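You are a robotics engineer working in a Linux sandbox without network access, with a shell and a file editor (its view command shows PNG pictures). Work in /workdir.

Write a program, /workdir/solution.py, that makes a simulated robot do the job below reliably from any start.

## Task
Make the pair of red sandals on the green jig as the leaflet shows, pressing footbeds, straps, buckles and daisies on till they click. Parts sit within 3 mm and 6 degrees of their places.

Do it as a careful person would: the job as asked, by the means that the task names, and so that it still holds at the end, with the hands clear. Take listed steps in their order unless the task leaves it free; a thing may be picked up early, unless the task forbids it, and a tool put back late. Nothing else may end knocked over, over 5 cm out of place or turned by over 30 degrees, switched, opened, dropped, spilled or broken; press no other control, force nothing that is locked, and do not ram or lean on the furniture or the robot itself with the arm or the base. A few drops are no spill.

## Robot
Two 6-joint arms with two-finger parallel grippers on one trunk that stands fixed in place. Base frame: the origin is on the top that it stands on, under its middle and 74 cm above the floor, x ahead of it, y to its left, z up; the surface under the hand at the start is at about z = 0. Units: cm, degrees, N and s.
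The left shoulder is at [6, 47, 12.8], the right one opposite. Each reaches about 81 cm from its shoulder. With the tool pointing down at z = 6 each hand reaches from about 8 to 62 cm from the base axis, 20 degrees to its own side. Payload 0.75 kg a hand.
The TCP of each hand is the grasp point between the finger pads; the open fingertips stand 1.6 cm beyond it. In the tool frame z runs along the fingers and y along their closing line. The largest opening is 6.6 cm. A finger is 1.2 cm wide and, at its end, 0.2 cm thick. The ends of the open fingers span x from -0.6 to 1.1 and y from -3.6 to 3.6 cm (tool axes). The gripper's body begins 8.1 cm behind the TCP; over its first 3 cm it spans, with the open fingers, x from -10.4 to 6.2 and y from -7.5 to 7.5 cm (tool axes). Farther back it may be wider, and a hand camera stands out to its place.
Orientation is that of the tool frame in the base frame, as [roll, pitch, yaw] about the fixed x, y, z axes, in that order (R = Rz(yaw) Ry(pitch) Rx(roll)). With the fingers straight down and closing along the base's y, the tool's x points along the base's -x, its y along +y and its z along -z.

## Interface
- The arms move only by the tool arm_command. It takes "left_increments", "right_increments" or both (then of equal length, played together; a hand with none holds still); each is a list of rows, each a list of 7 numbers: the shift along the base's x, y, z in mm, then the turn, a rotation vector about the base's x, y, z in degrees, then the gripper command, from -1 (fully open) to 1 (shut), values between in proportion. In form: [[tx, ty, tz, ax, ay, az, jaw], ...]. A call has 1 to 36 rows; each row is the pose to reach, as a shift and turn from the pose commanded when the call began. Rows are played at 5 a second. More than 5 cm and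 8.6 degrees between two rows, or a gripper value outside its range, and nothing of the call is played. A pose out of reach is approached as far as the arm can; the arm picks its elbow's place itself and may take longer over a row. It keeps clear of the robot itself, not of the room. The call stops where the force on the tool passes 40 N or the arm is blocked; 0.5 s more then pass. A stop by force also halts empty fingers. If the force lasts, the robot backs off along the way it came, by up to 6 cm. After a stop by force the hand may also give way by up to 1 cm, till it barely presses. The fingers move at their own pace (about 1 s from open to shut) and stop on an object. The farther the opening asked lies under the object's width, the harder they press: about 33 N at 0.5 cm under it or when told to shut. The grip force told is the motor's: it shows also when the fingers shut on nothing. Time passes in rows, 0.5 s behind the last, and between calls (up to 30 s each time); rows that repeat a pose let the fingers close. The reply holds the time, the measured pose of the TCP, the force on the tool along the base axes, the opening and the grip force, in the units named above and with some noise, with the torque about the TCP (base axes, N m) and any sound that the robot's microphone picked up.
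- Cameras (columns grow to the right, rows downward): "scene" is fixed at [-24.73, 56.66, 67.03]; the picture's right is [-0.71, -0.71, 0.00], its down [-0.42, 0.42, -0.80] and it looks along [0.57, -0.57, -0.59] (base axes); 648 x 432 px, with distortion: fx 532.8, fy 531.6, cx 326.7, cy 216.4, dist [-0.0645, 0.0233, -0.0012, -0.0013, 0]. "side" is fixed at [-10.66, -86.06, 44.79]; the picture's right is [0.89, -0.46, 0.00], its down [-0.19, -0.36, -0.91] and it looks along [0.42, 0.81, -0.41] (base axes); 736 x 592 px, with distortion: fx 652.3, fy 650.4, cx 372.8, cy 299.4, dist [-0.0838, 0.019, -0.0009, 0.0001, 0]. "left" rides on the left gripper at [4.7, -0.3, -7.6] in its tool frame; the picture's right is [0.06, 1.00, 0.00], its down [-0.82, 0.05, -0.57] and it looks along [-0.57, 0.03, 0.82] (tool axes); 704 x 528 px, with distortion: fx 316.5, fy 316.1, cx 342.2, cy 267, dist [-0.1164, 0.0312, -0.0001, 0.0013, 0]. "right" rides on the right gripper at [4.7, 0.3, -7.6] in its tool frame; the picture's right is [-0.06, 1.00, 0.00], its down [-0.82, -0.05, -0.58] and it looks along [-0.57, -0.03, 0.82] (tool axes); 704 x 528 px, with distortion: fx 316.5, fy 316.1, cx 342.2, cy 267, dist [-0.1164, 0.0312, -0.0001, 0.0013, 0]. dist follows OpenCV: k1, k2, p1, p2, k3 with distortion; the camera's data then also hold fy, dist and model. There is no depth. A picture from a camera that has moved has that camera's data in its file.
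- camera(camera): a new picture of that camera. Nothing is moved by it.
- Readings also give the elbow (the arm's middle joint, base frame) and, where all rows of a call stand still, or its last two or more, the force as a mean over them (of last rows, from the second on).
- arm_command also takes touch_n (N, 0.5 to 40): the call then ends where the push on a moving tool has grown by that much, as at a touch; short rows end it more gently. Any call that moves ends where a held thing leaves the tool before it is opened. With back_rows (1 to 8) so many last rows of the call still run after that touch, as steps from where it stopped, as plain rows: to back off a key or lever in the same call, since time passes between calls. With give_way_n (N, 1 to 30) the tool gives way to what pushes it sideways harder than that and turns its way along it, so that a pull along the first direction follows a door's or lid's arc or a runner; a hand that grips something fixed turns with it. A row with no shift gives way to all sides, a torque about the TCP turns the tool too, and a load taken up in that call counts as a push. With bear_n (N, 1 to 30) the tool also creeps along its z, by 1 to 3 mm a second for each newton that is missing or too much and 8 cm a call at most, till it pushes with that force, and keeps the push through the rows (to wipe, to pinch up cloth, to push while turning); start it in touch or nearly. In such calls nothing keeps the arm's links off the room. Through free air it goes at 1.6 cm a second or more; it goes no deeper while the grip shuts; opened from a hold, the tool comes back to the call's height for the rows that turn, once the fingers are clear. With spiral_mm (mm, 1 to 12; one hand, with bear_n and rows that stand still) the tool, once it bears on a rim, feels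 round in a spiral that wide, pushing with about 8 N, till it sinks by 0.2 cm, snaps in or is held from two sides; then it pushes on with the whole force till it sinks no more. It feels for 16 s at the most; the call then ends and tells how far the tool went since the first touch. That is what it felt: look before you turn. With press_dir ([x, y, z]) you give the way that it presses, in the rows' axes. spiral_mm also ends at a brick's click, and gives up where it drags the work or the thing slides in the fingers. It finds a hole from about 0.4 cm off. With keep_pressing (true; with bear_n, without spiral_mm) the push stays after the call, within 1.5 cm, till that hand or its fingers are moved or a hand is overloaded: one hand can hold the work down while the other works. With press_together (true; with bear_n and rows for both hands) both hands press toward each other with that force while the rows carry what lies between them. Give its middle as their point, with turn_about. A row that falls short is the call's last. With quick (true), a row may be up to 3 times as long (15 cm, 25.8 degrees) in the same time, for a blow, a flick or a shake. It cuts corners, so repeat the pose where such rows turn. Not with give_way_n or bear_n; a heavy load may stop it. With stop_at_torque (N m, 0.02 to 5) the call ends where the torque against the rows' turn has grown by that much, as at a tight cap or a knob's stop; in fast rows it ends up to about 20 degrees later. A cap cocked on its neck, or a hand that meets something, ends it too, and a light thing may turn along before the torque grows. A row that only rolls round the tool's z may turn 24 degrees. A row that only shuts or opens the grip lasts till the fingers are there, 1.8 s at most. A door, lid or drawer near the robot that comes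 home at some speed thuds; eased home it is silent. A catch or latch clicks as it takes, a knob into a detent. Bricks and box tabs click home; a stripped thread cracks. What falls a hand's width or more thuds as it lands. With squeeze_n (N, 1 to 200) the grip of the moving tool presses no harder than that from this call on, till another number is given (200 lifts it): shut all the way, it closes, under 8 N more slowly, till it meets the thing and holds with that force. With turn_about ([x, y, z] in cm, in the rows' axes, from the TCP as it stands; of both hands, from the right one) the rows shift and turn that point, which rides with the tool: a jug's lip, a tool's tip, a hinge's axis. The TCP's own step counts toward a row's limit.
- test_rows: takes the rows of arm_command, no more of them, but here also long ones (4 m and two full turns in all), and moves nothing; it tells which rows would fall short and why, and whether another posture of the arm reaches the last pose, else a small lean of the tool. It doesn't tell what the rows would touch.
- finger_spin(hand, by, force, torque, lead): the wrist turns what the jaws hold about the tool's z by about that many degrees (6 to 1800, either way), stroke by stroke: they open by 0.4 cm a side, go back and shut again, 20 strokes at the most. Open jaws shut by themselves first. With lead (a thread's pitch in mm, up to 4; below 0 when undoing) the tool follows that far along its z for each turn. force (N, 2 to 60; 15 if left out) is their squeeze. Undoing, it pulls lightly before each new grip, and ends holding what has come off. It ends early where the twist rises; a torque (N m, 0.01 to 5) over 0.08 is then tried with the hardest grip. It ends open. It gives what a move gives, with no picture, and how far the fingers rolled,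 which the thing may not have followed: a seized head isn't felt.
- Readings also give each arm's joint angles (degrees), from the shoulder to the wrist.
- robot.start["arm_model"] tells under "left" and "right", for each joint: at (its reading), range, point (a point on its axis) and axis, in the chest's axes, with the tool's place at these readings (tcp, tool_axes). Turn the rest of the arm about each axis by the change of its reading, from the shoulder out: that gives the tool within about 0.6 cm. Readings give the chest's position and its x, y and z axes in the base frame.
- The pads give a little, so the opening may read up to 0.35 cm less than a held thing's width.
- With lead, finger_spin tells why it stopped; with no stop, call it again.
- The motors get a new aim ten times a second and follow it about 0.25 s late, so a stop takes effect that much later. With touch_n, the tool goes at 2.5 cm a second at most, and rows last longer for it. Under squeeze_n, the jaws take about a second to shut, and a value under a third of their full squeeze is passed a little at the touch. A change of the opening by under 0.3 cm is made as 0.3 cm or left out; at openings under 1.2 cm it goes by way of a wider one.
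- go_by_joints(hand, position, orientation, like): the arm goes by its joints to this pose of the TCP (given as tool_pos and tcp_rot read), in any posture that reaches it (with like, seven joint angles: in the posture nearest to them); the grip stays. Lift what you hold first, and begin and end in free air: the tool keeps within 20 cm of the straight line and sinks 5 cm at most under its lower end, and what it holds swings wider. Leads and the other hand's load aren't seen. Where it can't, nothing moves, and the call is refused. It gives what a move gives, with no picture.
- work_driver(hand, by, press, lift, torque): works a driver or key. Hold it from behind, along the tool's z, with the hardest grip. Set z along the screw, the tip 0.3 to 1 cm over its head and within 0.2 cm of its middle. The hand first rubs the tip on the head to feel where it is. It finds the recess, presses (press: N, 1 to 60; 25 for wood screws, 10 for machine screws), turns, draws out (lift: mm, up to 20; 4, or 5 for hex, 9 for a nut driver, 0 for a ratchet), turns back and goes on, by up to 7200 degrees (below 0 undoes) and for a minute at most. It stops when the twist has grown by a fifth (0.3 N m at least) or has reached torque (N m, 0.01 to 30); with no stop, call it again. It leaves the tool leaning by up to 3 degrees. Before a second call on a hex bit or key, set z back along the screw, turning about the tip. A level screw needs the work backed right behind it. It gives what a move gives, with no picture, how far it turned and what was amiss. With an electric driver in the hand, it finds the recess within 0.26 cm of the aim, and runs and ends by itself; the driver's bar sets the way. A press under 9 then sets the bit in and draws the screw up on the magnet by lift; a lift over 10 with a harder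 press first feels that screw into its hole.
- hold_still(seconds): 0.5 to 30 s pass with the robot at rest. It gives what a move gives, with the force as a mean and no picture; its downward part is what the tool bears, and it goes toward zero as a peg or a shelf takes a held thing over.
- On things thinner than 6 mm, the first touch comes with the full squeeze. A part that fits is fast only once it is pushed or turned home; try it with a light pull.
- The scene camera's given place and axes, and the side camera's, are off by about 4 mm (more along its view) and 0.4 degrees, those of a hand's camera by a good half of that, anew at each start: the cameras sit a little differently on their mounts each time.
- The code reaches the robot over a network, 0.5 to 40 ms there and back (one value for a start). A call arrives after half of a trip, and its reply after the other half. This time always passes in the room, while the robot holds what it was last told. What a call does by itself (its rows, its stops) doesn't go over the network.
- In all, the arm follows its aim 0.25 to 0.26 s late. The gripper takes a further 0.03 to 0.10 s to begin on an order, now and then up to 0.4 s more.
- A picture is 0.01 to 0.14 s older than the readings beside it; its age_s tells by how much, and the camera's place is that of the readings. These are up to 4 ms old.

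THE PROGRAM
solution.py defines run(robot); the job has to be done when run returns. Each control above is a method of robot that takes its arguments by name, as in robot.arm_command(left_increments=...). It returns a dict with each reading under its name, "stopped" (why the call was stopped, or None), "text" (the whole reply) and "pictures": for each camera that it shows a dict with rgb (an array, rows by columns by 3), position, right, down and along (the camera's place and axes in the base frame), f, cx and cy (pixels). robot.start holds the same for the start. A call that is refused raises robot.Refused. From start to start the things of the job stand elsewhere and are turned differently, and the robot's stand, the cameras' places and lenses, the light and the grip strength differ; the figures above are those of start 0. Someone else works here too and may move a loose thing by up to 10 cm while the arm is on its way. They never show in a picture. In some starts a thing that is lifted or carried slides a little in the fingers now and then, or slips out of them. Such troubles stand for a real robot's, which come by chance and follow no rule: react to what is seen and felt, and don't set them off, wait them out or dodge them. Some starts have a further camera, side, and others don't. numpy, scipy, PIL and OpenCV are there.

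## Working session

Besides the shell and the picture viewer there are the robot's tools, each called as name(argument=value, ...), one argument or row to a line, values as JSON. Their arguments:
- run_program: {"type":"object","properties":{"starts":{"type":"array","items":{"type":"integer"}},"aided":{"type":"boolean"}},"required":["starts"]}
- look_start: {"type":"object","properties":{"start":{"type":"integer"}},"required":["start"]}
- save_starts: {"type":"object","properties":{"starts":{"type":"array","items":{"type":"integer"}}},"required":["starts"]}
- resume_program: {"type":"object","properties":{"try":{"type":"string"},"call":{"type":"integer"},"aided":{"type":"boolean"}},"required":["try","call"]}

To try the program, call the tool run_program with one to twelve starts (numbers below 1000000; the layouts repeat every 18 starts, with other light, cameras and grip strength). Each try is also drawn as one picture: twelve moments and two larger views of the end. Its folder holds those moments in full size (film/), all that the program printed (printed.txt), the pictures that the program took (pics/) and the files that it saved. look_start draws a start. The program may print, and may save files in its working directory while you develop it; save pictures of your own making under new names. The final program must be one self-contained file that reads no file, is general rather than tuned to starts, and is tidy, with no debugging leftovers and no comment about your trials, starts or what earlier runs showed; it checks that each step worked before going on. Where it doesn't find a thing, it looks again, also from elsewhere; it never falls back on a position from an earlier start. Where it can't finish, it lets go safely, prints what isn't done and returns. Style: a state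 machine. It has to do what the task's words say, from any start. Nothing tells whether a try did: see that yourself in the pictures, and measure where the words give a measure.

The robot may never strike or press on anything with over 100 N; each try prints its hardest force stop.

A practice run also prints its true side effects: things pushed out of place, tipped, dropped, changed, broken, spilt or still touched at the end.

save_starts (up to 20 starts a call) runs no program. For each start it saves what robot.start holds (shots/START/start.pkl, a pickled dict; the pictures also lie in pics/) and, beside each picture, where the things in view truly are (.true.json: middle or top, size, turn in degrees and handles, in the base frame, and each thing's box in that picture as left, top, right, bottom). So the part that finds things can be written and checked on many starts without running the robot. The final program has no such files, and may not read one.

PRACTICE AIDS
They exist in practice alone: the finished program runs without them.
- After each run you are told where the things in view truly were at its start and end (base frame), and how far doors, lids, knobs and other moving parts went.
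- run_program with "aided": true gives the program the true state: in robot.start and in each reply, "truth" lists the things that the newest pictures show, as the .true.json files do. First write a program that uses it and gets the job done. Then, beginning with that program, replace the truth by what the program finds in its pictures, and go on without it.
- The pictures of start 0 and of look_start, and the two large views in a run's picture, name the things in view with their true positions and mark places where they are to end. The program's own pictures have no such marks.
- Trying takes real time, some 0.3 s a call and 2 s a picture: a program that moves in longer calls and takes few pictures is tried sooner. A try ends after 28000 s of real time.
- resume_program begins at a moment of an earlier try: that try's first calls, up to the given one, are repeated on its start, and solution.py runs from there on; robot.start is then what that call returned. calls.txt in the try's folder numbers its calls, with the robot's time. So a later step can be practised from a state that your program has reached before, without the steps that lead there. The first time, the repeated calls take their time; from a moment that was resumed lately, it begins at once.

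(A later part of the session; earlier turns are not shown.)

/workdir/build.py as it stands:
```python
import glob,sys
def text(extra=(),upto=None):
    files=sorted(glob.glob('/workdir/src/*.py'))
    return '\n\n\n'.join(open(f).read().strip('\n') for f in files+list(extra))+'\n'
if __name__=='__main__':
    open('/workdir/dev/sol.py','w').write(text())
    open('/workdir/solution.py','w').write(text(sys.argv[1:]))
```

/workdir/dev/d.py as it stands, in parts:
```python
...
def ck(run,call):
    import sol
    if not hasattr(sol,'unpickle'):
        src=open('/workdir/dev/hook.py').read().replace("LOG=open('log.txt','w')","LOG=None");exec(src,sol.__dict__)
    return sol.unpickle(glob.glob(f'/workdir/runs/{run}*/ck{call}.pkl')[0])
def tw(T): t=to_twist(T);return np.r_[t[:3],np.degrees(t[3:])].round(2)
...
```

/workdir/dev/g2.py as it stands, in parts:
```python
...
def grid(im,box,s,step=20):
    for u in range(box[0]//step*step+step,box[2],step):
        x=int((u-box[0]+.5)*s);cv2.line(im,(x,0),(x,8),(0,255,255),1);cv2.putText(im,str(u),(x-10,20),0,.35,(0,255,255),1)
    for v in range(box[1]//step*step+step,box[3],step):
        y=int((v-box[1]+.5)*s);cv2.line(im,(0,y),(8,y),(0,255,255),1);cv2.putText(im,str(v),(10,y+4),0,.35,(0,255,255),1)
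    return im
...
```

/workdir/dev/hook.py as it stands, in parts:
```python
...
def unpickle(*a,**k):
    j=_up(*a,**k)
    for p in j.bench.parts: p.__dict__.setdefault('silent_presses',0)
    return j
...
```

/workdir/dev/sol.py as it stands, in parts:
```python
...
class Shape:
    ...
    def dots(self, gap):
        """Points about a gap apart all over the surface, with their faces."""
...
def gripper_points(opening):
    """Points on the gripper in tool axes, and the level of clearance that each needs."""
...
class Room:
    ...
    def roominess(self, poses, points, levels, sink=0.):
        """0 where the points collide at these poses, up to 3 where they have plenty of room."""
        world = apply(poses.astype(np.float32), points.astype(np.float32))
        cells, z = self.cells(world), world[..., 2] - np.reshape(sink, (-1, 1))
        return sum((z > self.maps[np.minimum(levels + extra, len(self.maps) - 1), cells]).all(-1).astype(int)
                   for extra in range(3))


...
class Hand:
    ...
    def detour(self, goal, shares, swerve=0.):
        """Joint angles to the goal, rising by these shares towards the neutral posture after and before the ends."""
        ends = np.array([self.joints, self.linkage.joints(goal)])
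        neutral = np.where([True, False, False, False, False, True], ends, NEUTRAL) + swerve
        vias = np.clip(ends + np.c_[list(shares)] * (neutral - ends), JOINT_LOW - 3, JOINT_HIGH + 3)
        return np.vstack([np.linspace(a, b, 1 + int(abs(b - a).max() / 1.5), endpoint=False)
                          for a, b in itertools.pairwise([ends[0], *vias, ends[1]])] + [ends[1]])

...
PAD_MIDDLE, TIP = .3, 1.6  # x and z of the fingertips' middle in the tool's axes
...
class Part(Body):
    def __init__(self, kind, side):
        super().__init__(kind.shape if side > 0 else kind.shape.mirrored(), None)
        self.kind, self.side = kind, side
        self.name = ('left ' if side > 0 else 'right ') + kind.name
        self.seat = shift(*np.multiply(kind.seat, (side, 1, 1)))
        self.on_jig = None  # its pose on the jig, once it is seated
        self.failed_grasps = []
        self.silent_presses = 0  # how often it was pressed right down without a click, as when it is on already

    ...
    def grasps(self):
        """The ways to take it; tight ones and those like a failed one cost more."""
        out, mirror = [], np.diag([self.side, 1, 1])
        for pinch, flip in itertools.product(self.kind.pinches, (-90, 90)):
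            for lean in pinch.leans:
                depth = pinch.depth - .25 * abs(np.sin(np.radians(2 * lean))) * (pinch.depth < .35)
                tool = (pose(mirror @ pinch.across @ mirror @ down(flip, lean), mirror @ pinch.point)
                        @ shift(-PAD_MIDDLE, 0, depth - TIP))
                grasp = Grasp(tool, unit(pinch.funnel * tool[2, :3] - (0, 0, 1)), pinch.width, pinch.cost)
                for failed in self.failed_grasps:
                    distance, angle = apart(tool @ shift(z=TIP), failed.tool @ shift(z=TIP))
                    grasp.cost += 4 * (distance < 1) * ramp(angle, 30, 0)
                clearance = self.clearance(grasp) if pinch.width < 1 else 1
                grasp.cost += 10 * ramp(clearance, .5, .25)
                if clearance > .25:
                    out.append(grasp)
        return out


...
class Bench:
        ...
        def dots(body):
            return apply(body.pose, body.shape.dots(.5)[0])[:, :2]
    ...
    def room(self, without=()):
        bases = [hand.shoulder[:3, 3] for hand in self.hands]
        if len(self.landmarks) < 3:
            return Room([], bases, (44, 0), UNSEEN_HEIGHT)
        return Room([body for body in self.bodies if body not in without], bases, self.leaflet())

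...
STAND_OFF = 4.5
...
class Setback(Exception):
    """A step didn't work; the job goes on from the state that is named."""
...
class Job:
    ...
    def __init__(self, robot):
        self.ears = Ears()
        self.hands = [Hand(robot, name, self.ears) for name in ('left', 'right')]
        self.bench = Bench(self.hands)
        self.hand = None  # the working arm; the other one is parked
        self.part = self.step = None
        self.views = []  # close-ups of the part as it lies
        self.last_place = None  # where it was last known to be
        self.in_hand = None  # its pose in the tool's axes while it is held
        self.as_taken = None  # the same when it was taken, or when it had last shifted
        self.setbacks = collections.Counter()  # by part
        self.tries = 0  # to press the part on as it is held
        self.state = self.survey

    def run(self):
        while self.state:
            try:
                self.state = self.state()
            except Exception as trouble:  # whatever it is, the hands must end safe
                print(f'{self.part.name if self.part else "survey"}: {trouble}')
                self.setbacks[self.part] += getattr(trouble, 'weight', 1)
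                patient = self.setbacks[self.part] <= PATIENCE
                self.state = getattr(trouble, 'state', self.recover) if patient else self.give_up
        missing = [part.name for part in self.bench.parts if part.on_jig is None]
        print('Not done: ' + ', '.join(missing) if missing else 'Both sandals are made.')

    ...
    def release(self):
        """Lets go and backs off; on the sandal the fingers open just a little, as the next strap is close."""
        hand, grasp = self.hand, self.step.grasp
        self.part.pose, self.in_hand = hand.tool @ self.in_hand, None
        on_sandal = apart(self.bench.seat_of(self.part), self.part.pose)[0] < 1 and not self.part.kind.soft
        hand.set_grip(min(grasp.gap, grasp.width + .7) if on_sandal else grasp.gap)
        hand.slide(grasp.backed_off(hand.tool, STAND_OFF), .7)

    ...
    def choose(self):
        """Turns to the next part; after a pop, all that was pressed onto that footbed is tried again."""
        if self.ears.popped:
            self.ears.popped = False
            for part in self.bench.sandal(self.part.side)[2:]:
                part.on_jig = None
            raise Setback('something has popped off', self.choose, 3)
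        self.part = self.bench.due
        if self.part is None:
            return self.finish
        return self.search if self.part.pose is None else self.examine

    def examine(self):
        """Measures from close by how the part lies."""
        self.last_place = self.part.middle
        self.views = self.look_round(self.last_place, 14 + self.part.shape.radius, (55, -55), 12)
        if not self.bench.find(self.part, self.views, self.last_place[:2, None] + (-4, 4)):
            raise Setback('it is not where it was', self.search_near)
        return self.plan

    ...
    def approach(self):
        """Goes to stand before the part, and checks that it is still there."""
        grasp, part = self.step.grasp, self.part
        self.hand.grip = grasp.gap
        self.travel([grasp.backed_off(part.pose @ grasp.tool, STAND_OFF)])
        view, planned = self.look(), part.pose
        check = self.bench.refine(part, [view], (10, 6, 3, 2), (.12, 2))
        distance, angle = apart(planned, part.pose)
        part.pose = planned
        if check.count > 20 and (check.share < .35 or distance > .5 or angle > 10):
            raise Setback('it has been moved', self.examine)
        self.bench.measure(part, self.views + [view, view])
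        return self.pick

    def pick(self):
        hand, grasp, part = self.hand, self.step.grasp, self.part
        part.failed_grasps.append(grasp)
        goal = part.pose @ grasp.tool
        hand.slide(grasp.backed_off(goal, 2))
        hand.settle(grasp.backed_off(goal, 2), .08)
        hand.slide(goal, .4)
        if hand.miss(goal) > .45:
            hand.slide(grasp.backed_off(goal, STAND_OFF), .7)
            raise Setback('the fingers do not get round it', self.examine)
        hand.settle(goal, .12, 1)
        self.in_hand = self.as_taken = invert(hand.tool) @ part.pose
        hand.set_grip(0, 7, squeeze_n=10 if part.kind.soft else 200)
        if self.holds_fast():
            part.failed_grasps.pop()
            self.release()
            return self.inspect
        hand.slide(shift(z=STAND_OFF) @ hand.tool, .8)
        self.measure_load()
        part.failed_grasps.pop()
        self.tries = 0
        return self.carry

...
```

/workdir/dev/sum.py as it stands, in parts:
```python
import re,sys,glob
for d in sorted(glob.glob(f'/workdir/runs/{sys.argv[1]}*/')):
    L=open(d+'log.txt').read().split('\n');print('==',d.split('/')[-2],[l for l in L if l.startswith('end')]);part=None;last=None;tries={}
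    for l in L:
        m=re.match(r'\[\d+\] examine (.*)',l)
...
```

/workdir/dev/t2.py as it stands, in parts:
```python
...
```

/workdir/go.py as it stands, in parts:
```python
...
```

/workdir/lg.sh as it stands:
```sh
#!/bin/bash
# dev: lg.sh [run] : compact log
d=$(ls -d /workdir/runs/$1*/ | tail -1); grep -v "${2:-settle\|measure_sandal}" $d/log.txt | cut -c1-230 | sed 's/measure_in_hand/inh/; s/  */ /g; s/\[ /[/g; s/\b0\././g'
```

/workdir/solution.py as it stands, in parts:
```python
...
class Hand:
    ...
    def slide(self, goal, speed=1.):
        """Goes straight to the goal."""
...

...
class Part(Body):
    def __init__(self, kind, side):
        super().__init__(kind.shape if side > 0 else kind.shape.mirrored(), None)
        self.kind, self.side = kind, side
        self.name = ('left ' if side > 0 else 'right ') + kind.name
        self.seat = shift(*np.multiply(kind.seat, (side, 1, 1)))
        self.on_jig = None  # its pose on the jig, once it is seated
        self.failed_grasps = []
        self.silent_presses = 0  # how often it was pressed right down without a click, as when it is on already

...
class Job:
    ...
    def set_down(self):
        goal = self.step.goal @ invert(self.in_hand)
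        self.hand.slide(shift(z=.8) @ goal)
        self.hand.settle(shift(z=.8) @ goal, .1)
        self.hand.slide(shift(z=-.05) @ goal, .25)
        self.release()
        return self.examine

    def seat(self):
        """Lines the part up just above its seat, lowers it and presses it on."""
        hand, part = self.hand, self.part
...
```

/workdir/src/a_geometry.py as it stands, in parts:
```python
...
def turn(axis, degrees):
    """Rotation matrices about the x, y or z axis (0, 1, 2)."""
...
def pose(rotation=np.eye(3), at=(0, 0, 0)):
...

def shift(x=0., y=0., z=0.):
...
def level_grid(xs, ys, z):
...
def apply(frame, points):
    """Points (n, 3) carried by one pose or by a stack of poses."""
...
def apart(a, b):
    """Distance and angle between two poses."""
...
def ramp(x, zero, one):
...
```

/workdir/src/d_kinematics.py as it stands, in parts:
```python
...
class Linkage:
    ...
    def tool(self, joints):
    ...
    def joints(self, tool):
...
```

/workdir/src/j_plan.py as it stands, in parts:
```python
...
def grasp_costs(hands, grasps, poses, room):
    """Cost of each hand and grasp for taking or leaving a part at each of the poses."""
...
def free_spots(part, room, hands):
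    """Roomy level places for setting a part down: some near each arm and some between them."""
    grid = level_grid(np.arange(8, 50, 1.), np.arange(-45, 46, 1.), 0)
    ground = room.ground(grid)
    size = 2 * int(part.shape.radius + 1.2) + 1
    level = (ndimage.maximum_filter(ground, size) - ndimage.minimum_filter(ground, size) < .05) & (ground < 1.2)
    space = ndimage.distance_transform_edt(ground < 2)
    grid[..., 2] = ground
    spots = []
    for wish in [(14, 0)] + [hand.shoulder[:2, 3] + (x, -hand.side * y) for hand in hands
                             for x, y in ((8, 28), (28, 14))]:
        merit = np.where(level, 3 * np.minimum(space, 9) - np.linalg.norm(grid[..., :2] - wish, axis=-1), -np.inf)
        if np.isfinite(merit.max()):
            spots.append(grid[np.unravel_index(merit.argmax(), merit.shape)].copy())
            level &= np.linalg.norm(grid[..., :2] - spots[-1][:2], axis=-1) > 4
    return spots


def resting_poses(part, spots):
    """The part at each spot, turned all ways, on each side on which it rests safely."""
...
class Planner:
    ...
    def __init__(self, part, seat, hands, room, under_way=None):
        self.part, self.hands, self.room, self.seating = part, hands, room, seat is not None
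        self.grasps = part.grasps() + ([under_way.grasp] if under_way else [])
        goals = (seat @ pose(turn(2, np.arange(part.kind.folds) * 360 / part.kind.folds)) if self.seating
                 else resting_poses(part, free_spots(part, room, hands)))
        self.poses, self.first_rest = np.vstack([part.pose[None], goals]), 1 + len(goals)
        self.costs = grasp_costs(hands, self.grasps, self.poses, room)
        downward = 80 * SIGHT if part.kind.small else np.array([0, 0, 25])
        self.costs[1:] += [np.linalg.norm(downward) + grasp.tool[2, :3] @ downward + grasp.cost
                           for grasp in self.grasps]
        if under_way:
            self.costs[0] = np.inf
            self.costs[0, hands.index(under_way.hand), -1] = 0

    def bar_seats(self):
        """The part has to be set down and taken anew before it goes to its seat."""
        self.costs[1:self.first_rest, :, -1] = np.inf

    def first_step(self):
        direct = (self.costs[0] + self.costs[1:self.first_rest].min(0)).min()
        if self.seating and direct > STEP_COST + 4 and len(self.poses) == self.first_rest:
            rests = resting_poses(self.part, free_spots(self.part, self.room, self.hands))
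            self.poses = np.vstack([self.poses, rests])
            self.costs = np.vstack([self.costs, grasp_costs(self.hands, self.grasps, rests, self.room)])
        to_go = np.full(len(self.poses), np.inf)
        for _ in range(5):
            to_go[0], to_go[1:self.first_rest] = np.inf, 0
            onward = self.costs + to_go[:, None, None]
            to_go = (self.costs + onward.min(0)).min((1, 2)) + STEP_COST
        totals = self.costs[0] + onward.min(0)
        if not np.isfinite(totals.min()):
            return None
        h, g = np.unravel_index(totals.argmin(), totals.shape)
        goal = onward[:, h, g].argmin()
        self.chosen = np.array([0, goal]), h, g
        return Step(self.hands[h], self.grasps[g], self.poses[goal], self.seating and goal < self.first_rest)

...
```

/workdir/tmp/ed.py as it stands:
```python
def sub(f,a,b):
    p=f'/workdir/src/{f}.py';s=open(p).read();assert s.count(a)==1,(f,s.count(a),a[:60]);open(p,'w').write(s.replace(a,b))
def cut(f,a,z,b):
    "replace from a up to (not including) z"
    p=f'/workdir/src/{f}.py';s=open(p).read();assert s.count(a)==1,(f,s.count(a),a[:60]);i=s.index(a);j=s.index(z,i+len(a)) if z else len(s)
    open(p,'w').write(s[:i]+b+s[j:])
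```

run_program(
  starts=[9014,9015,9017,9001,9000,9016],
)

```text
start 9014: the program ran to its end; ended at 1211 s after 760 calls; force stops 0; side effects: none; picture: runs/034_start9014/film.png
truly, at the start (base frame, cm): sandal jig middle [33.8, -0.8, 1.3], turned 9.0 degrees; left child outsole middle [40.2, 19.0, 2.3], turned -90.0 degrees; right child outsole middle [40.2, -19.0, 2.3], turned -90.0 degrees; left child footbed middle [40.2, 28.7, 2.4], turned -90.0 degrees; heel strap middle [26.2, 19.0, 3.1], turned -90.0 degrees; left instep strap middle [26.4, 25.1, 1.9], turned -9.0 degrees; buckle middle [41.2, 38.7, 1.2], turned 123.0 degrees; left toe strap middle [26.5, 36.3, 2.9], turned -90.0 degrees; daisy button middle [37.2, 36.1, 1.3], turned 160.0 degrees; right child footbed middle [40.2, -28.7, 2.4], turned -90.0 degrees; heel strap middle [26.2, -19.0, 3.1], turned -90.0 degrees; right instep strap middle [26.5, -27.5, 3.4], turned -90.0 degrees; buckle middle [44.7, -34.5, 1.2], turned 167.0 degrees; right toe strap middle [16.8, -34.3, 0.8], turned 82.0 degrees; daisy button middle [53.6, -37.1, 0.5], turned 168.0 degrees; right sandal board middle [36.0, -27.5, 0.8], turned -90.0 degrees
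truly, at the end (base frame, cm): sandal jig middle [33.8, -0.8, 1.3], turned 9.0 degrees; left child outsole middle [28.2, -1.3, 2.6], turned 7.0 degrees; right child outsole middle [39.1, 0.2, 2.6], turned 9.0 degrees; left child footbed middle [28.2, -1.3, 3.7], turned 7.0 degrees; heel strap middle [29.0, -7.4, 5.7], turned 7.0 degrees; left instep strap middle [28.2, -1.8, 6.1], turned 7.0 degrees; buckle middle [27.9, -1.9, 8.7], turned 8.0 degrees; left toe strap middle [27.8, 2.2, 5.6], turned 7.0 degrees; daisy button middle [27.5, 2.2, 7.7], turned 142.0 degrees; right child footbed middle [39.1, 0.2, 3.7], turned 9.0 degrees; heel strap middle [40.1, -5.8, 5.7], turned 9.0 degrees; right instep strap middle [39.3, -0.3, 6.1], turned 9.0 degrees; buckle middle [39.6, -0.2, 8.7], turned 9.0 degrees; right toe strap middle [38.5, 3.8, 5.5], turned 9.0 degrees; daisy button middle [38.8, 3.8, 7.7], turned -82.0 degrees; right sandal board middle [36.0, -27.5, 0.8], turned -90.0 degrees
Both sandals are made.

start 9015: the program ran to its end; ended at 1271 s after 843 calls; force stops 0; side effects: none; picture: runs/034_start9015/film.png
truly, at the start (base frame, cm): sandal jig middle [30.4, 5.0, 1.3], turned -90.0 degrees; left child outsole middle [35.2, 24.0, 2.3], turned -90.0 degrees; right child outsole middle [35.2, -14.0, 2.3], turned -90.0 degrees; left child footbed middle [35.2, 33.7, 2.4], turned -90.0 degrees; heel strap middle [22.3, 23.9, 3.1], turned 179.0 degrees; left instep strap middle [21.5, 32.5, 3.4], turned -90.0 degrees; buckle middle [42.1, 41.5, 1.2], turned 34.0 degrees; left toe strap middle [29.2, 45.2, 1.5], turned 54.0 degrees; daisy button middle [37.9, 46.2, 1.0], turned -175.0 degrees; right child footbed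 middle [35.2, -23.7, 2.4], turned -90.0 degrees; heel strap middle [21.2, -14.0, 3.1], turned -90.0 degrees; right instep strap middle [21.5, -22.5, 3.4], turned -90.0 degrees; buckle middle [32.8, -35.9, 0.9], turned 89.0 degrees; right toe strap middle [11.4, -29.6, 0.8], turned 57.0 degrees; left sandal board middle [31.0, 32.5, 0.8], turned -90.0 degrees; sandal leaflet middle [56.8, 10.9, 13.3], turned -91.0 degrees
truly, at the end (base frame, cm): sandal jig middle [30.4, 5.0, 1.3], turned -90.0 degrees; left child outsole middle [30.7, 10.6, 2.6], turned -90.0 degrees; right child outsole middle [30.7, -0.5, 2.6], turned -90.0 degrees; left child footbed middle [30.7, 10.6, 3.7], turned -90.0 degrees; heel strap middle [24.6, 10.6, 5.7], turned -89.0 degrees; left instep strap middle [30.2, 10.7, 6.1], turned -89.0 degrees; buckle middle [30.2, 11.0, 8.7], turned 89.0 degrees; left toe strap middle [34.3, 10.5, 5.6], turned -89.0 degrees; daisy button middle [34.3, 10.8, 7.7], turned -91.0 degrees; right child footbed middle [30.7, -0.5, 3.7], turned -90.0 degrees; heel strap middle [24.5, -0.6, 5.7], turned -90.0 degrees; right instep strap middle [30.1, -0.6, 6.1], turned -90.0 degrees; buckle middle [30.1, -0.9, 8.7], turned 91.0 degrees; right toe strap middle [34.2, -0.5, 5.5], turned -89.0 degrees; daisy button middle [34.3, -0.8, 7.7], turned -179.0 degrees; left sandal board middle [31.0, 32.5, 0.8], turned -90.0 degrees
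Both sandals are made.

start 9017: the program ran to its end; ended at 1197 s after 784 calls; force stops 0; side effects: none; picture: runs/034_start9017/film.png
truly, at the start (base frame, cm): sandal jig middle [32.4, -0.1, 1.3], turned -164.0 degrees; left child outsole middle [40.0, 19.8, 2.3], turned -87.0 degrees; right child outsole middle [41.2, -19.5, 2.3], turned -89.0 degrees; left child footbed middle [39.5, 29.4, 2.4], turned -87.0 degrees; heel strap middle [25.2, 19.5, 3.1], turned 93.0 degrees; left instep strap middle [27.4, 25.4, 1.9], turned 11.0 degrees; buckle middle [40.6, 35.3, 1.2], turned -101.0 degrees; left toe strap middle [29.0, 37.7, 1.6], turned 6.0 degrees; daisy button middle [47.0, 39.7, 1.3], turned -58.0 degrees; right child footbed middle [40.2, -28.7, 2.4], turned -90.0 degrees; heel strap middle [26.2, -19.0, 3.1], turned -90.0 degrees; right instep strap middle [26.5, -27.5, 3.4], turned -90.0 degrees; buckle middle [21.5, -25.7, 1.0], turned 0.0 degrees; right toe strap middle [25.0, -36.1, 1.6], turned 38.0 degrees; daisy button middle [37.4, -34.3, 1.3], turned 14.0 degrees; right sandal board middle [36.0, -27.5, 0.8], turned -90.0 degrees
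truly, at the end (base frame, cm): sandal jig middle [32.4, -0.1, 1.3], turned -164.0 degrees; left child outsole middle [37.7, 1.1, 2.6], turned -165.0 degrees; right child outsole middle [27.2, -2.0, 2.6], turned -164.0 degrees; left child footbed middle [37.7, 1.1, 3.7], turned -165.0 degrees; heel strap middle [36.2, 7.0, 5.7], turned -165.0 degrees; left instep strap middle [37.7, 1.7, 6.1], turned -165.0 degrees; buckle middle [38.0, 1.7, 8.7], turned -165.0 degrees; left toe strap middle [38.6, -2.3, 5.6], turned -166.0 degrees; daisy button middle [38.9, -2.3, 7.7], turned -32.0 degrees; right child footbed middle [27.2, -2.0, 3.7], turned -164.0 degrees; heel strap middle [25.5, 3.9, 5.7], turned -165.0 degrees; right instep strap middle [27.0, -1.5, 6.1], turned -165.0 degrees; buckle middle [26.7, -1.6, 8.7], turned -165.0 degrees; right toe strap middle [28.2, -5.4, 5.5], turned -165.0 degrees; daisy button middle [27.9, -5.5, 7.7], turned -163.0 degrees; left sandal board middle [35.3, 28.1, 0.8], turned -87.0 degrees
Both sandals are made.

start 9001: the program ran to its end; ended at 1400 s after 917 calls; force stops 0; side effects: none; picture: runs/034_start9001/film.png
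truly, at the start (base frame, cm): sandal jig middle [35.4, 0.0, 1.3], turned -90.0 degrees; left child outsole middle [39.9, 20.1, 2.3], turned -90.0 degrees; right child outsole middle [40.2, -19.0, 2.3], turned -90.0 degrees; left child footbed middle [39.9, 29.8, 2.4], turned -90.0 degrees; heel strap middle [25.9, 20.1, 3.1], turned -90.0 degrees; left instep strap middle [26.7, 29.0, 1.9], turned -123.0 degrees; buckle middle [33.2, 38.1, 1.2], turned -90.0 degrees; left toe strap middle [39.7, 37.6, 1.6], turned 83.0 degrees; daisy button middle [22.5, 39.2, 1.3], turned 175.0 degrees; right child footbed middle [37.4, -32.0, 2.3], turned -44.0 degrees; heel strap middle [26.2, -19.0, 3.1], turned -90.0 degrees; right instep strap middle [26.5, -27.5, 3.4], turned -90.0 degrees; buckle middle [33.5, -37.0, 1.2], turned -90.0 degrees; right toe strap middle [13.7, -29.3, 0.8], turned 45.0 degrees; daisy button middle [48.2, -38.3, 1.3], turned -48.0 degrees; left sandal board middle [35.7, 28.6, 0.8], turned -90.0 degrees
truly, at the end (base frame, cm): sandal jig middle [35.4, 0.0, 1.3], turned -90.0 degrees; left child outsole middle [35.7, 5.6, 2.6], turned -91.0 degrees; right child outsole middle [35.6, -5.5, 2.6], turned -91.0 degrees; left child footbed middle [35.7, 5.6, 3.7], turned -91.0 degrees; heel strap middle [29.6, 5.7, 5.7], turned -91.0 degrees; left instep strap middle [35.2, 5.7, 6.1], turned -91.0 degrees; buckle middle [35.2, 6.0, 8.7], turned 88.0 degrees; left toe strap middle [39.3, 5.5, 5.6], turned -91.0 degrees; daisy button middle [39.3, 5.8, 7.7], turned 44.0 degrees; right child footbed middle [35.6, -5.5, 3.7], turned -91.0 degrees; heel strap middle [29.5, -5.5, 5.7], turned -91.0 degrees; right instep strap middle [35.1, -5.6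, 6.1], turned -91.0 degrees; buckle middle [35.1, -5.9, 8.7], turned -90.0 degrees; right toe strap middle [39.2, -5.5, 5.5], turned -90.0 degrees; daisy button middle [39.2, -5.8, 7.7], turned -136.0 degrees; left sandal board middle [35.7, 28.6, 0.8], turned -90.0 degrees
Both sandals are made.

start 9000: the program ran to its end; ended at 1352 s after 887 calls; force stops 0; side effects: none; picture: runs/034_start9000/film.png
truly, at the start (base frame, cm): sandal jig middle [35.4, -5.0, 1.3], turned -90.0 degrees; left child outsole middle [40.2, 14.0, 2.3], turned -90.0 degrees; right child outsole middle [40.2, -24.0, 2.3], turned -90.0 degrees; left child footbed middle [42.2, 24.4, 2.4], turned -78.0 degrees; heel strap middle [25.3, 15.4, 3.1], turned 5.0 degrees; left instep strap middle [27.1, 23.7, 1.9], turned 22.0 degrees; buckle middle [23.2, 10.1, 1.2], turned -27.0 degrees; left toe strap middle [28.6, 35.8, 1.3], turned -175.0 degrees; daisy button middle [40.9, 34.6, 1.3], turned -117.0 degrees; right child footbed middle [40.2, -33.7, 2.4], turned -90.0 degrees; heel strap middle [26.7, -24.7, 3.1], turned 87.0 degrees; right instep strap middle [25.0, -33.0, 1.9], turned 18.0 degrees; buckle middle [45.9, -42.1, 1.2], turned -173.0 degrees; right toe strap middle [21.4, -43.9, 1.3], turned -116.0 degrees; daisy button middle [34.8, -43.0, 1.3], turned 73.0 degrees; left sandal board middle [36.0, 22.5, 0.8], turned -90.0 degrees
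truly, at the end (base frame, cm): sandal jig middle [35.4, -5.0, 1.3], turned -90.0 degrees; left child outsole middle [35.7, 0.5, 2.6], turned -89.0 degrees; right child outsole middle [35.6, -10.5, 2.6], turned -90.0 degrees; left child footbed middle [35.7, 0.5, 3.7], turned -89.0 degrees; heel strap middle [29.5, 0.4, 5.7], turned -89.0 degrees; left instep strap middle [35.1, 0.6, 6.1], turned -89.0 degrees; buckle middle [35.1, 0.9, 8.7], turned -90.0 degrees; left toe strap middle [39.2, 0.5, 5.6], turned -90.0 degrees; daisy button middle [39.2, 0.8, 7.7], turned 90.0 degrees; right child footbed middle [35.6, -10.5, 3.7], turned -90.0 degrees; heel strap middle [29.5, -10.6, 5.7], turned -90.0 degrees; right instep strap middle [35.1, -10.6, 6.1], turned -90.0 degrees; buckle middle [35.1, -10.9, 8.7], turned 91.0 degrees; right toe strap middle [39.2, -10.5, 5.5], turned -90.0 degrees; daisy button middle [39.2, -10.8, 7.7], turned 91.0 degrees; right sandal board middle [36.0, -32.5, 0.8], turned -90.0 degrees
Both sandals are made.

start 9016: the program ran to its end; ended at 865 s after 549 calls; force stops 0; side effects: none; picture: runs/034_start9016/film.png
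truly, at the start (base frame, cm): sandal jig middle [34.3, 1.4, 1.3], turned 85.0 degrees; left child outsole middle [40.2, 19.0, 2.3], turned -90.0 degrees; right child outsole middle [40.2, -19.0, 2.3], turned -90.0 degrees; left child footbed middle [40.2, 28.7, 2.4], turned -90.0 degrees; heel strap middle [24.8, 19.4, 3.1], turned -1.0 degrees; left instep strap middle [26.5, 27.5, 3.4], turned -90.0 degrees; buckle middle [38.2, 37.3, 1.2], turned -92.0 degrees; left toe strap middle [22.7, 34.2, 1.6], turned -86.0 degrees; daisy button middle [44.3, 38.7, 1.3], turned 114.0 degrees; right child footbed middle [40.2, -28.7, 2.4], turned -90.0 degrees; heel strap middle [25.4, -16.6, 2.9], turned -43.0 degrees; right instep strap middle [26.5, -27.5, 3.4], turned -90.0 degrees; buckle middle [47.0, -39.8, 1.2], turned 44.0 degrees; right toe strap middle [22.5, -38.3, 1.5], turned -165.0 degrees; daisy button middle [22.6, -24.2, 1.3], turned 35.0 degrees; right sandal board middle [36.0, -27.5, 0.8], turned -90.0 degrees
truly, at the end (base frame, cm): sandal jig middle [34.3, 1.4, 1.3], turned 85.0 degrees; left child outsole middle [33.6, -4.1, 2.6], turned 85.0 degrees; right child outsole middle [12.1, -18.8, 0.8], turned -86.0 degrees; left child footbed middle [40.2, 28.7, 2.4], turned -90.0 degrees; heel strap middle [24.8, 19.4, 3.1], turned -1.0 degrees; left instep strap middle [26.5, 27.5, 3.4], turned -90.0 degrees; buckle middle [38.2, 37.3, 1.2], turned -92.0 degrees; left toe strap middle [22.7, 34.2, 1.6], turned -86.0 degrees; daisy button middle [44.3, 38.7, 1.3], turned 114.0 degrees; right child footbed middle [40.2, -28.7, 2.4], turned -90.0 degrees; heel strap middle [25.4, -16.6, 2.9], turned -43.0 degrees; right instep strap middle [26.5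, -27.5, 3.4], turned -90.0 degrees; buckle middle [47.0, -39.8, 1.2], turned 44.0 degrees; right toe strap middle [22.5, -38.3, 1.5], turned -165.0 degrees; daisy button middle [22.6, -24.2, 1.3], turned 35.0 degrees; right sandal board middle [36.0, -27.5, 0.8], turned -90.0 degrees
right outsole: no free way
right outsole: no free way
right outsole: no free way
right outsole: no free way
right outsole: no free way
right outsole: no free way
right outsole: no free way
right outsole: no free way
right outsole: no free way
right outsole: no free way
right outsole: no free way
right outsole: no free way
right outsole: no free way
right outsole: no free way
right outsole: no free way
right outsole: no free way
right outsole: no free way
Not done: right outsole, left footbed, right footbed, left heel strap, right heel strap, left instep strap, right instep strap, left toe strap, right toe strap, left buckle, right buckle, left daisy, right daisy
```

```bash
cd /workdir; python go.py until='left footbed' | tail -1
```

```text
dry run ok: go_by_joints
```

run_program(
  starts=[9016],
  aided=true,
)

```text
start 9016: the program ran to its end; ended at 857 s after 543 calls; force stops 0; side effects: none; picture: runs/035_start9016/film.png
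truly, at the start (base frame, cm): sandal jig middle [34.3, 1.4, 1.3], turned 85.0 degrees; left child outsole middle [40.2, 19.0, 2.3], turned -90.0 degrees; right child outsole middle [40.2, -19.0, 2.3], turned -90.0 degrees; left child footbed middle [40.2, 28.7, 2.4], turned -90.0 degrees; heel strap middle [24.8, 19.4, 3.1], turned -1.0 degrees; left instep strap middle [26.5, 27.5, 3.4], turned -90.0 degrees; buckle middle [38.2, 37.3, 1.2], turned -92.0 degrees; left toe strap middle [22.7, 34.2, 1.6], turned -86.0 degrees; daisy button middle [44.3, 38.7, 1.3], turned 114.0 degrees; right child footbed middle [40.2, -28.7, 2.4], turned -90.0 degrees; heel strap middle [25.4, -16.6, 2.9], turned -43.0 degrees; right instep strap middle [26.5, -27.5, 3.4], turned -90.0 degrees; buckle middle [47.0, -39.8, 1.2], turned 44.0 degrees; right toe strap middle [22.5, -38.3, 1.5], turned -165.0 degrees; daisy button middle [22.6, -24.2, 1.3], turned 35.0 degrees; right sandal board middle [36.0, -27.5, 0.8], turned -90.0 degrees
truly, at the end (base frame, cm): sandal jig middle [34.3, 1.4, 1.3], turned 85.0 degrees; left child outsole middle [33.5, -4.0, 2.6], turned 85.0 degrees; right child outsole middle [12.3, -18.9, 0.8], turned -90.0 degrees; left child footbed middle [40.2, 28.7, 2.4], turned -90.0 degrees; heel strap middle [24.8, 19.4, 3.1], turned -1.0 degrees; left instep strap middle [26.5, 27.5, 3.4], turned -90.0 degrees; buckle middle [38.2, 37.3, 1.2], turned -92.0 degrees; left toe strap middle [22.7, 34.2, 1.6], turned -86.0 degrees; daisy button middle [44.3, 38.7, 1.3], turned 114.0 degrees; right child footbed middle [40.2, -28.7, 2.4], turned -90.0 degrees; heel strap middle [25.4, -16.6, 2.9], turned -43.0 degrees; right instep strap middle [26.5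, -27.5, 3.4], turned -90.0 degrees; buckle middle [47.0, -39.8, 1.2], turned 44.0 degrees; right toe strap middle [22.5, -38.3, 1.5], turned -165.0 degrees; daisy button middle [22.6, -24.2, 1.3], turned 35.0 degrees; left sandal board middle [36.0, 27.5, 0.8], turned -90.0 degrees
right outsole: no free way
right outsole: no free way
right outsole: no free way
right outsole: no free way
right outsole: no free way
right outsole: no free way
right outsole: no free way
right outsole: no free way
right outsole: no free way
right outsole: no free way
right outsole: no free way
right outsole: no free way
right outsole: no free way
right outsole: no free way
right outsole: no free way
right outsole: no free way
right outsole: no free way
Not done: right outsole, left footbed, right footbed, left heel strap, right heel strap, left instep strap, right instep strap, left toe strap, right toe strap, left buckle, right buckle, left daisy, right daisy
```

```bash
cd /workdir; ./lg.sh 035 | sed -n '9,30p' | cut -c1-150
```

```text
 inspect .96 [-.03 .05 .06 .18 .31 .26] sandal [-.01 .08 .17] true [33.5, -4.0, 2.6] y85.0 t0 me [33.79 -4. 2.53] y85 t0
[123] examine right outsole
 examine .95 f1.00 true [40.2, -19.0, 2.3] y-90.0 t0 me [40.51 -18.99 2.22] y-90 t0
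 choose_step right w5.6 tilt 0>0 [13.02 -.02 . ]
 measure_load .96 [.02 .02 .12 .43 . .22] o5.52
!! [145] carry right outsole: Blocked no free way
[151] examine right outsole
 examine .97 f0.99 true [12.2, -19.0, .8] y-90.0 t0 me [12.44 -19.11 .8 ] y-90 t0
 choose_step right w5.6 tilt 0>0 [13.02 -.02 . ]
 measure_load .89 [-.04 -. .01 -.1 -.62 .22] o5.54
!! [168] carry right outsole: Blocked no free way
[174] examine right outsole
 examine .98 f1.00 true [12.1, -19.0, .8] y-90.0 t0 me [12.44 -19.03 .68] y-90 t0
 choose_step right w5.6 tilt 0>0 [13.02 -.02 . ]
 measure_load .89 [-.03 . -.03 -.29 -.6 -.32] o5.54
!! [192] carry right outsole: Blocked no free way
[198] examine right outsole
 examine .98 f0.99 true [12.2, -18.7, .8] y-91.0 t0 me [12.43 -18.83 .77] y-91 t0
 choose_step right w5.6 tilt 0>0 [13.02 -.02 . ]
 measure_load .90 [. .01 .03 -.03 -.64 -.11] o5.57
!! [215] carry right outsole: Blocked no free way
[221] examine right outsole
```

```bash
cd /workdir/dev; cat > t8.py <<'E'
from t2 import *
run='035_start9016'
j=ck(run,'fail145') if os.path.exists(f'/workdir/runs/{run}/ckfail145.pkl') else ck(run,145)
h,p=j.hand,j.part
goal=shift(z=STAND_OFF)@j.step.goal@invert(j.in_hand)
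print(tw(j.step.goal),tw(goal),h.linkage.joints(goal),h.joints)
pts,lv=gripper_points(round(h.grip or h.opening,1));load=apply(j.in_hand,p.shape.dots(.5)[0]);room=j.bench.room([p])
print(room.roominess(goal[None],pts,lv),room.roominess(goal[None],load,np.zeros(len(load),int)))
W=apply(goal,pts);print('min r',np.hypot(*W[:,:2].T).min(), np.hypot(*apply(goal,load)[:,:2].T).min())
P,L=np.vstack([pts,load]),np.r_[lv,np.zeros(len(load),int)]
for sh in[(0,0),(.25,.25),(.55,.55),(1,1),(.25,0),(1,0)]:
    path=h.detour(goal,sh);T=h.linkage.tool(path);tr=np.r_[0,np.cumsum(apart(T[:-1],T[1:])[0])];fe=np.minimum(tr,tr[-1]-tr)
    r=room.roominess(T,P,L,np.minimum(.3*fe,2.5));print(sh,''.join(map(str,r[::3])))
E
python t8.py; grep -c test_rows ../runs/035_start9016/calls.txt; sed -n '136,147p' ../runs/035_start9016/calls.txt | tr '\n' ';'
```

```text
[13.02 -0.02  0.    0.    0.   80.  ] [ 14.04  -0.11   6.5   15.34 179.31   0.68] [79.82 27.89 82.02  0.95 70.85 91.01] [  39.75   19.76   92.42    0.82   69.14 -139.06]
[3] [0]
min r 7.687825474673027 4.5902763301563025
(0, 0) 33333333333333322200000000000000000000000013333333300
(0.25, 0.25) 33333333333333333333333333333333333333333333333333332000
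(0.55, 0.55) 333333333333333333333333333333333333333333333333333333333000
(1, 1) 333333333333333333333333333333333333333333333333333333333333333000
(0.25, 0) 333333333333333333333100000000000013333333333333333310
(1, 0) 33333333333333333333333333333333333333333333333333333333300
139
136 209.0 s arm_command;137 210.1 s arm_command;138 211.2 s arm_command;139 212.4 s arm_command;140 213.5 s arm_command;141 214.6 s arm_command;142 216.9 s arm_command;143 218.9 s arm_command;144 221.2 s arm_command;145 221.2 s camera;146 223.6 s arm_command;147 223.8 s test_rows;
```

```bash
cd /workdir/tmp; cat > e7.py <<'E'
from ed import *
sub('j_plan',"""    grid = level_grid(np.arange(8, 50, 1.), np.arange(-45, 46, 1.), 0)
""","""    grid = level_grid(np.arange(-4, 60, 1.), np.arange(-55, 56, 1.), 0)
""")
sub('j_plan',"""    space = ndimage.distance_transform_edt(ground < 2)
""","""    level &= (abs(grid[..., :2] - (28.5, 0)) < (21, 46)).all(-1)
    space = ndimage.distance_transform_edt(ground < 2)
""")
cut('j_plan',"        goals = (seat @ pose(","        downward = ","""        self.poses, self.costs = part.pose[None], grasp_costs(hands, self.grasps, part.pose[None], room)
        if self.seating:
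            self.add_goals(seat @ pose(turn(2, np.arange(part.kind.folds) * 360 / part.kind.folds)))
        else:
            self.add_rests()
        self.first_rest = len(self.poses)
""")
sub('j_plan',"""    def bar_seats(self):""","""    def add_goals(self, goals):
        \"\"\"More places to take the part to; those like the goal of a failed step cost more.\"\"\"
        costs = grasp_costs(self.hands, self.grasps, goals, self.room)
        for failed in self.part.failed_steps:
            distance, angle = apart(goals, failed.goal)
            costs += (3 * ramp(distance, 8, 0) * ramp(angle, 120, 0))[:, None, None]
        self.poses, self.costs = np.vstack([self.poses, goals]), np.vstack([self.costs, costs])

    def add_rests(self):
        self.add_goals(resting_poses(self.part, free_spots(self.part, self.room, self.hands)))

    def bar_seats(self):""")
cut('j_plan',"            rests = resting_poses(","        to_go = np.full","            self.add_rests()\n")
sub('h_parts',"self.failed_grasps = []","self.failed_steps = []")
sub('h_parts',"""                for failed in self.failed_grasps:
                    distance, angle = apart(tool @ shift(z=TIP), failed.tool @ shift(z=TIP))""","""                for failed in self.failed_steps:
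                    distance, angle = apart(tool @ shift(z=TIP), failed.grasp.tool @ shift(z=TIP))""")
sub('k_job',"        part.failed_grasps.append(grasp)\n","")
sub('k_job',"""            part.failed_grasps.pop()
            self.release()""","""            self.release()""")
sub('k_job',"""        part.failed_grasps.pop()
        self.tries = 0""","""        self.tries = 0""")
sub('k_job',"""                patient = self""","""                if self.step and getattr(trouble, 'state', None) != self.carry:
                    self.part.failed_steps.append(self.step)
                patient = self""")
sub('k_job',"""        self.last_place = self.part.middle
        self.views =""","""        self.last_place, self.step = self.part.middle, None
        self.views =""")
sub('k_job',"""        if self.ears.popped:
""","""        self.step = None
        if self.ears.popped:
""")
sub('k_job',"""            raise Setback('it has been moved', self.examine)""","""            self.step = None
            raise Setback('it has been moved', self.examine)""")
E
python e7.py; cd ..; sed -i "s/p.__dict__.setdefault('silent_presses',0)/p.__dict__.setdefault('silent_presses',0);p.__dict__.setdefault('failed_steps',[])/" dev/hook.py; sed -n '/^class Planner/,$p' src/j_plan.py;  python go.py from=035_start9016 call=123 | tail -1
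```

```text
class Planner:
    """Finds the cheapest way of a part to its seat, by way of other places if need be; with no seat, out of the way."""

    def __init__(self, part, seat, hands, room, under_way=None):
        self.part, self.hands, self.room, self.seating = part, hands, room, seat is not None
        self.grasps = part.grasps() + ([under_way.grasp] if under_way else [])
        self.poses, self.costs = part.pose[None], grasp_costs(hands, self.grasps, part.pose[None], room)
        if self.seating:
            self.add_goals(seat @ pose(turn(2, np.arange(part.kind.folds) * 360 / part.kind.folds)))
        else:
            self.add_rests()
        self.first_rest = len(self.poses)
        downward = 80 * SIGHT if part.kind.small else np.array([0, 0, 25])
        self.costs[1:] += [np.linalg.norm(downward) + grasp.tool[2, :3] @ downward + grasp.cost
                           for grasp in self.grasps]
        if under_way:
            self.costs[0] = np.inf
            self.costs[0, hands.index(under_way.hand), -1] = 0

    def add_goals(self, goals):
        """More places to take the part to; those like the goal of a failed step cost more."""
        costs = grasp_costs(self.hands, self.grasps, goals, self.room)
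        for failed in self.part.failed_steps:
            distance, angle = apart(goals, failed.goal)
            costs += (3 * ramp(distance, 8, 0) * ramp(angle, 120, 0))[:, None, None]
        self.poses, self.costs = np.vstack([self.poses, goals]), np.vstack([self.costs, costs])

    def add_rests(self):
        self.add_goals(resting_poses(self.part, free_spots(self.part, self.room, self.hands)))

    def bar_seats(self):
        """The part has to be set down and taken anew before it goes to its seat."""
        self.costs[1:self.first_rest, :, -1] = np.inf

    def first_step(self):
        direct = (self.costs[0] + self.costs[1:self.first_rest].min(0)).min()
        if self.seating and direct > STEP_COST + 4 and len(self.poses) == self.first_rest:
            self.add_rests()
        to_go = np.full(len(self.poses), np.inf)
        for _ in range(5):
            to_go[0], to_go[1:self.first_rest] = np.inf, 0
            onward = self.costs + to_go[:, None, None]
            to_go = (self.costs + onward.min(0)).min((1, 2)) + STEP_COST
        totals = self.costs[0] + onward.min(0)
        if not np.isfinite(totals.min()):
            return None
        h, g = np.unravel_index(totals.argmin(), totals.shape)
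        goal = onward[:, h, g].argmin()
        self.chosen = np.array([0, goal]), h, g
        return Step(self.hands[h], self.grasps[g], self.poses[goal], self.seating and goal < self.first_rest)

    def rule_out(self, ends):
        """Bars the last step's grasp at its start, its goal or both."""
        nodes, h, g = self.chosen
        self.costs[nodes[ends], h, g] = np.inf
dry run ok: test_rows
```

resume_program(
  try="035_start9016",
  call=123,
  aided=true,
)

```text
start 9016: the program ran to its end; ended at 1470 s after 801 calls; force stops 0; side effects: none; picture: runs/036_start9016/film.png
truly, at the start (base frame, cm): sandal jig middle [34.3, 1.4, 1.3], turned 85.0 degrees; left child outsole middle [40.2, 19.0, 2.3], turned -90.0 degrees; right child outsole middle [40.2, -19.0, 2.3], turned -90.0 degrees; left child footbed middle [40.2, 28.7, 2.4], turned -90.0 degrees; heel strap middle [24.8, 19.4, 3.1], turned -1.0 degrees; left instep strap middle [26.5, 27.5, 3.4], turned -90.0 degrees; buckle middle [38.2, 37.3, 1.2], turned -92.0 degrees; left toe strap middle [22.7, 34.2, 1.6], turned -86.0 degrees; daisy button middle [44.3, 38.7, 1.3], turned 114.0 degrees; right child footbed middle [40.2, -28.7, 2.4], turned -90.0 degrees; heel strap middle [25.4, -16.6, 2.9], turned -43.0 degrees; right instep strap middle [26.5, -27.5, 3.4], turned -90.0 degrees; buckle middle [47.0, -39.8, 1.2], turned 44.0 degrees; right toe strap middle [22.5, -38.3, 1.5], turned -165.0 degrees; daisy button middle [22.6, -24.2, 1.3], turned 35.0 degrees; right sandal board middle [36.0, -27.5, 0.8], turned -90.0 degrees
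truly, at the end (base frame, cm): sandal jig middle [34.3, 1.4, 1.3], turned 85.0 degrees; left child outsole middle [33.5, -3.9, 2.6], turned 86.0 degrees; right child outsole middle [34.5, 6.8, 2.6], turned 85.0 degrees; left child footbed middle [33.5, -3.9, 3.7], turned 86.0 degrees; heel strap middle [39.6, -4.3, 5.7], turned 87.0 degrees; left instep strap middle [34.0, -4.0, 6.1], turned 87.0 degrees; buckle middle [34.0, -4.3, 8.7], turned 85.0 degrees; left toe strap middle [29.9, -3.6, 5.6], turned 86.0 degrees; daisy button middle [29.9, -3.9, 7.7], turned 42.0 degrees; right child footbed middle [34.5, 6.8, 3.7], turned 85.0 degrees; heel strap middle [40.6, 6.2, 5.7], turned 84.0 degrees; right instep strap middle [35.0, 6.8, 6.1], turned 85.0 degrees; buckle middle [35.1, 7.1, 8.7], turned -95.0 degrees; right toe strap middle [30.9, 7.1, 5.5], turned 85.0 degrees; daisy button middle [31.0, 7.4, 7.7], turned 85.0 degrees; right sandal board middle [36.0, -27.5, 0.8], turned -90.0 degrees
Both sandals are made.
```

```bash
cd /workdir; python dev/sum.py 036; ./lg.sh 036 | grep 'choose_step\|^\[' | cut -c1-170 | awk '/^\[/{p=$3" "$4" "$5} /choose/{print p, $2,$3,$5,$6,$7}'
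```

```text
== 036_start9016 ['end 924 1469.6 cpu 99 MB 372 missing []']
right outsole  right w5.6 0>0 [13.03 -12.98
right outsole  left w5.6 8>8 True 
left footbed  left w5.46 15>15 True 
right footbed  right w5.46 0>0 [13.03 -12.98
right footbed  left w5.46 8>8 True 
left heel strap left w5.2 22>23 True 
right heel strap right w5.2 11>0 [14.01 -.
right heel strap left w5.2 0>0 True 
left instep strap left w5.4 15>15 True 
right instep strap right w2.2 23>22 True 
left toe strap left w6.4 7>8 [11.89 18.63
left toe strap left w6.4 45>45 [30. 33.
left toe strap left w1.6 8>7 True 
right toe strap right w6.4 49>38 [14. .
right toe strap left w1.6 0>0 True 
left buckle  left w1.9 22>22 True 
right buckle  right w1.9 22>22 True 
left daisy  left w1.9 22>22 True 
right daisy  right w1.9 22>22 True 
```

```bash
cd /workdir/tmp; cat > e8.py <<'E'
from ed import *
sub('k_job',"""        self.hand.slide(shift(z=-.05) @ goal, .25)
        self.release()
""","""        self.hand.slide(shift(z=-.05) @ goal, .25)
        self.release()
        self.part.set_downs += 1
        if self.part.set_downs > 3:
            raise Setback('it has to be taken anew again and again', self.examine)
""")
sub('h_parts',"""        self.silent_presses = 0""","""        self.set_downs = 0  # on its way to the seat
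        self.silent_presses = 0""")
E
python e8.py; cd ..; sed -i "s/p.__dict__.setdefault('failed_steps',\[\])/p.__dict__.setdefault('failed_steps',[]);p.__dict__.setdefault('set_downs',0)/" dev/hook.py; python build.py; cp solution.py sol_v2.py; grep -H "left the tool" runs/*/printed.txt | cut -c6-80; grep -H "shifted\|not properly\|not seen" runs/*/printed.txt | cut -c6-90 | sort | uniq -c | grep -v daisy; python go.py | tail -1
```

```text
025_start205/printed.txt:right toe strap: stopped in row 8 (right hand): th
025_start205/printed.txt:right toe strap: stopped in row 3 (right hand): th
025_start205/printed.txt:right toe strap: stopped in row 3 (right hand): th
027_start210/printed.txt:left footbed: stopped in row 3 (left hand): the he
029_start210/printed.txt:left outsole: stopped in row 8 (left hand): the he
032_start220/printed.txt:left outsole: stopped in row 9 (left hand): the he
033_start228/printed.txt:left outsole: stopped in row 5 (left hand): the he
      3 025_start205/printed.txt:right footbed: it is not properly between the fingers
      2 025_start205/printed.txt:right toe strap: it is not properly between the fingers
      4 027_start210/printed.txt:left footbed: it is not seen in the fingers
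      2 028_start210/printed.txt:left footbed: it is not properly between the fingers
      1 033_start224/printed.txt:right footbed: it has shifted in the fingers
dry run ok: go_by_joints
```

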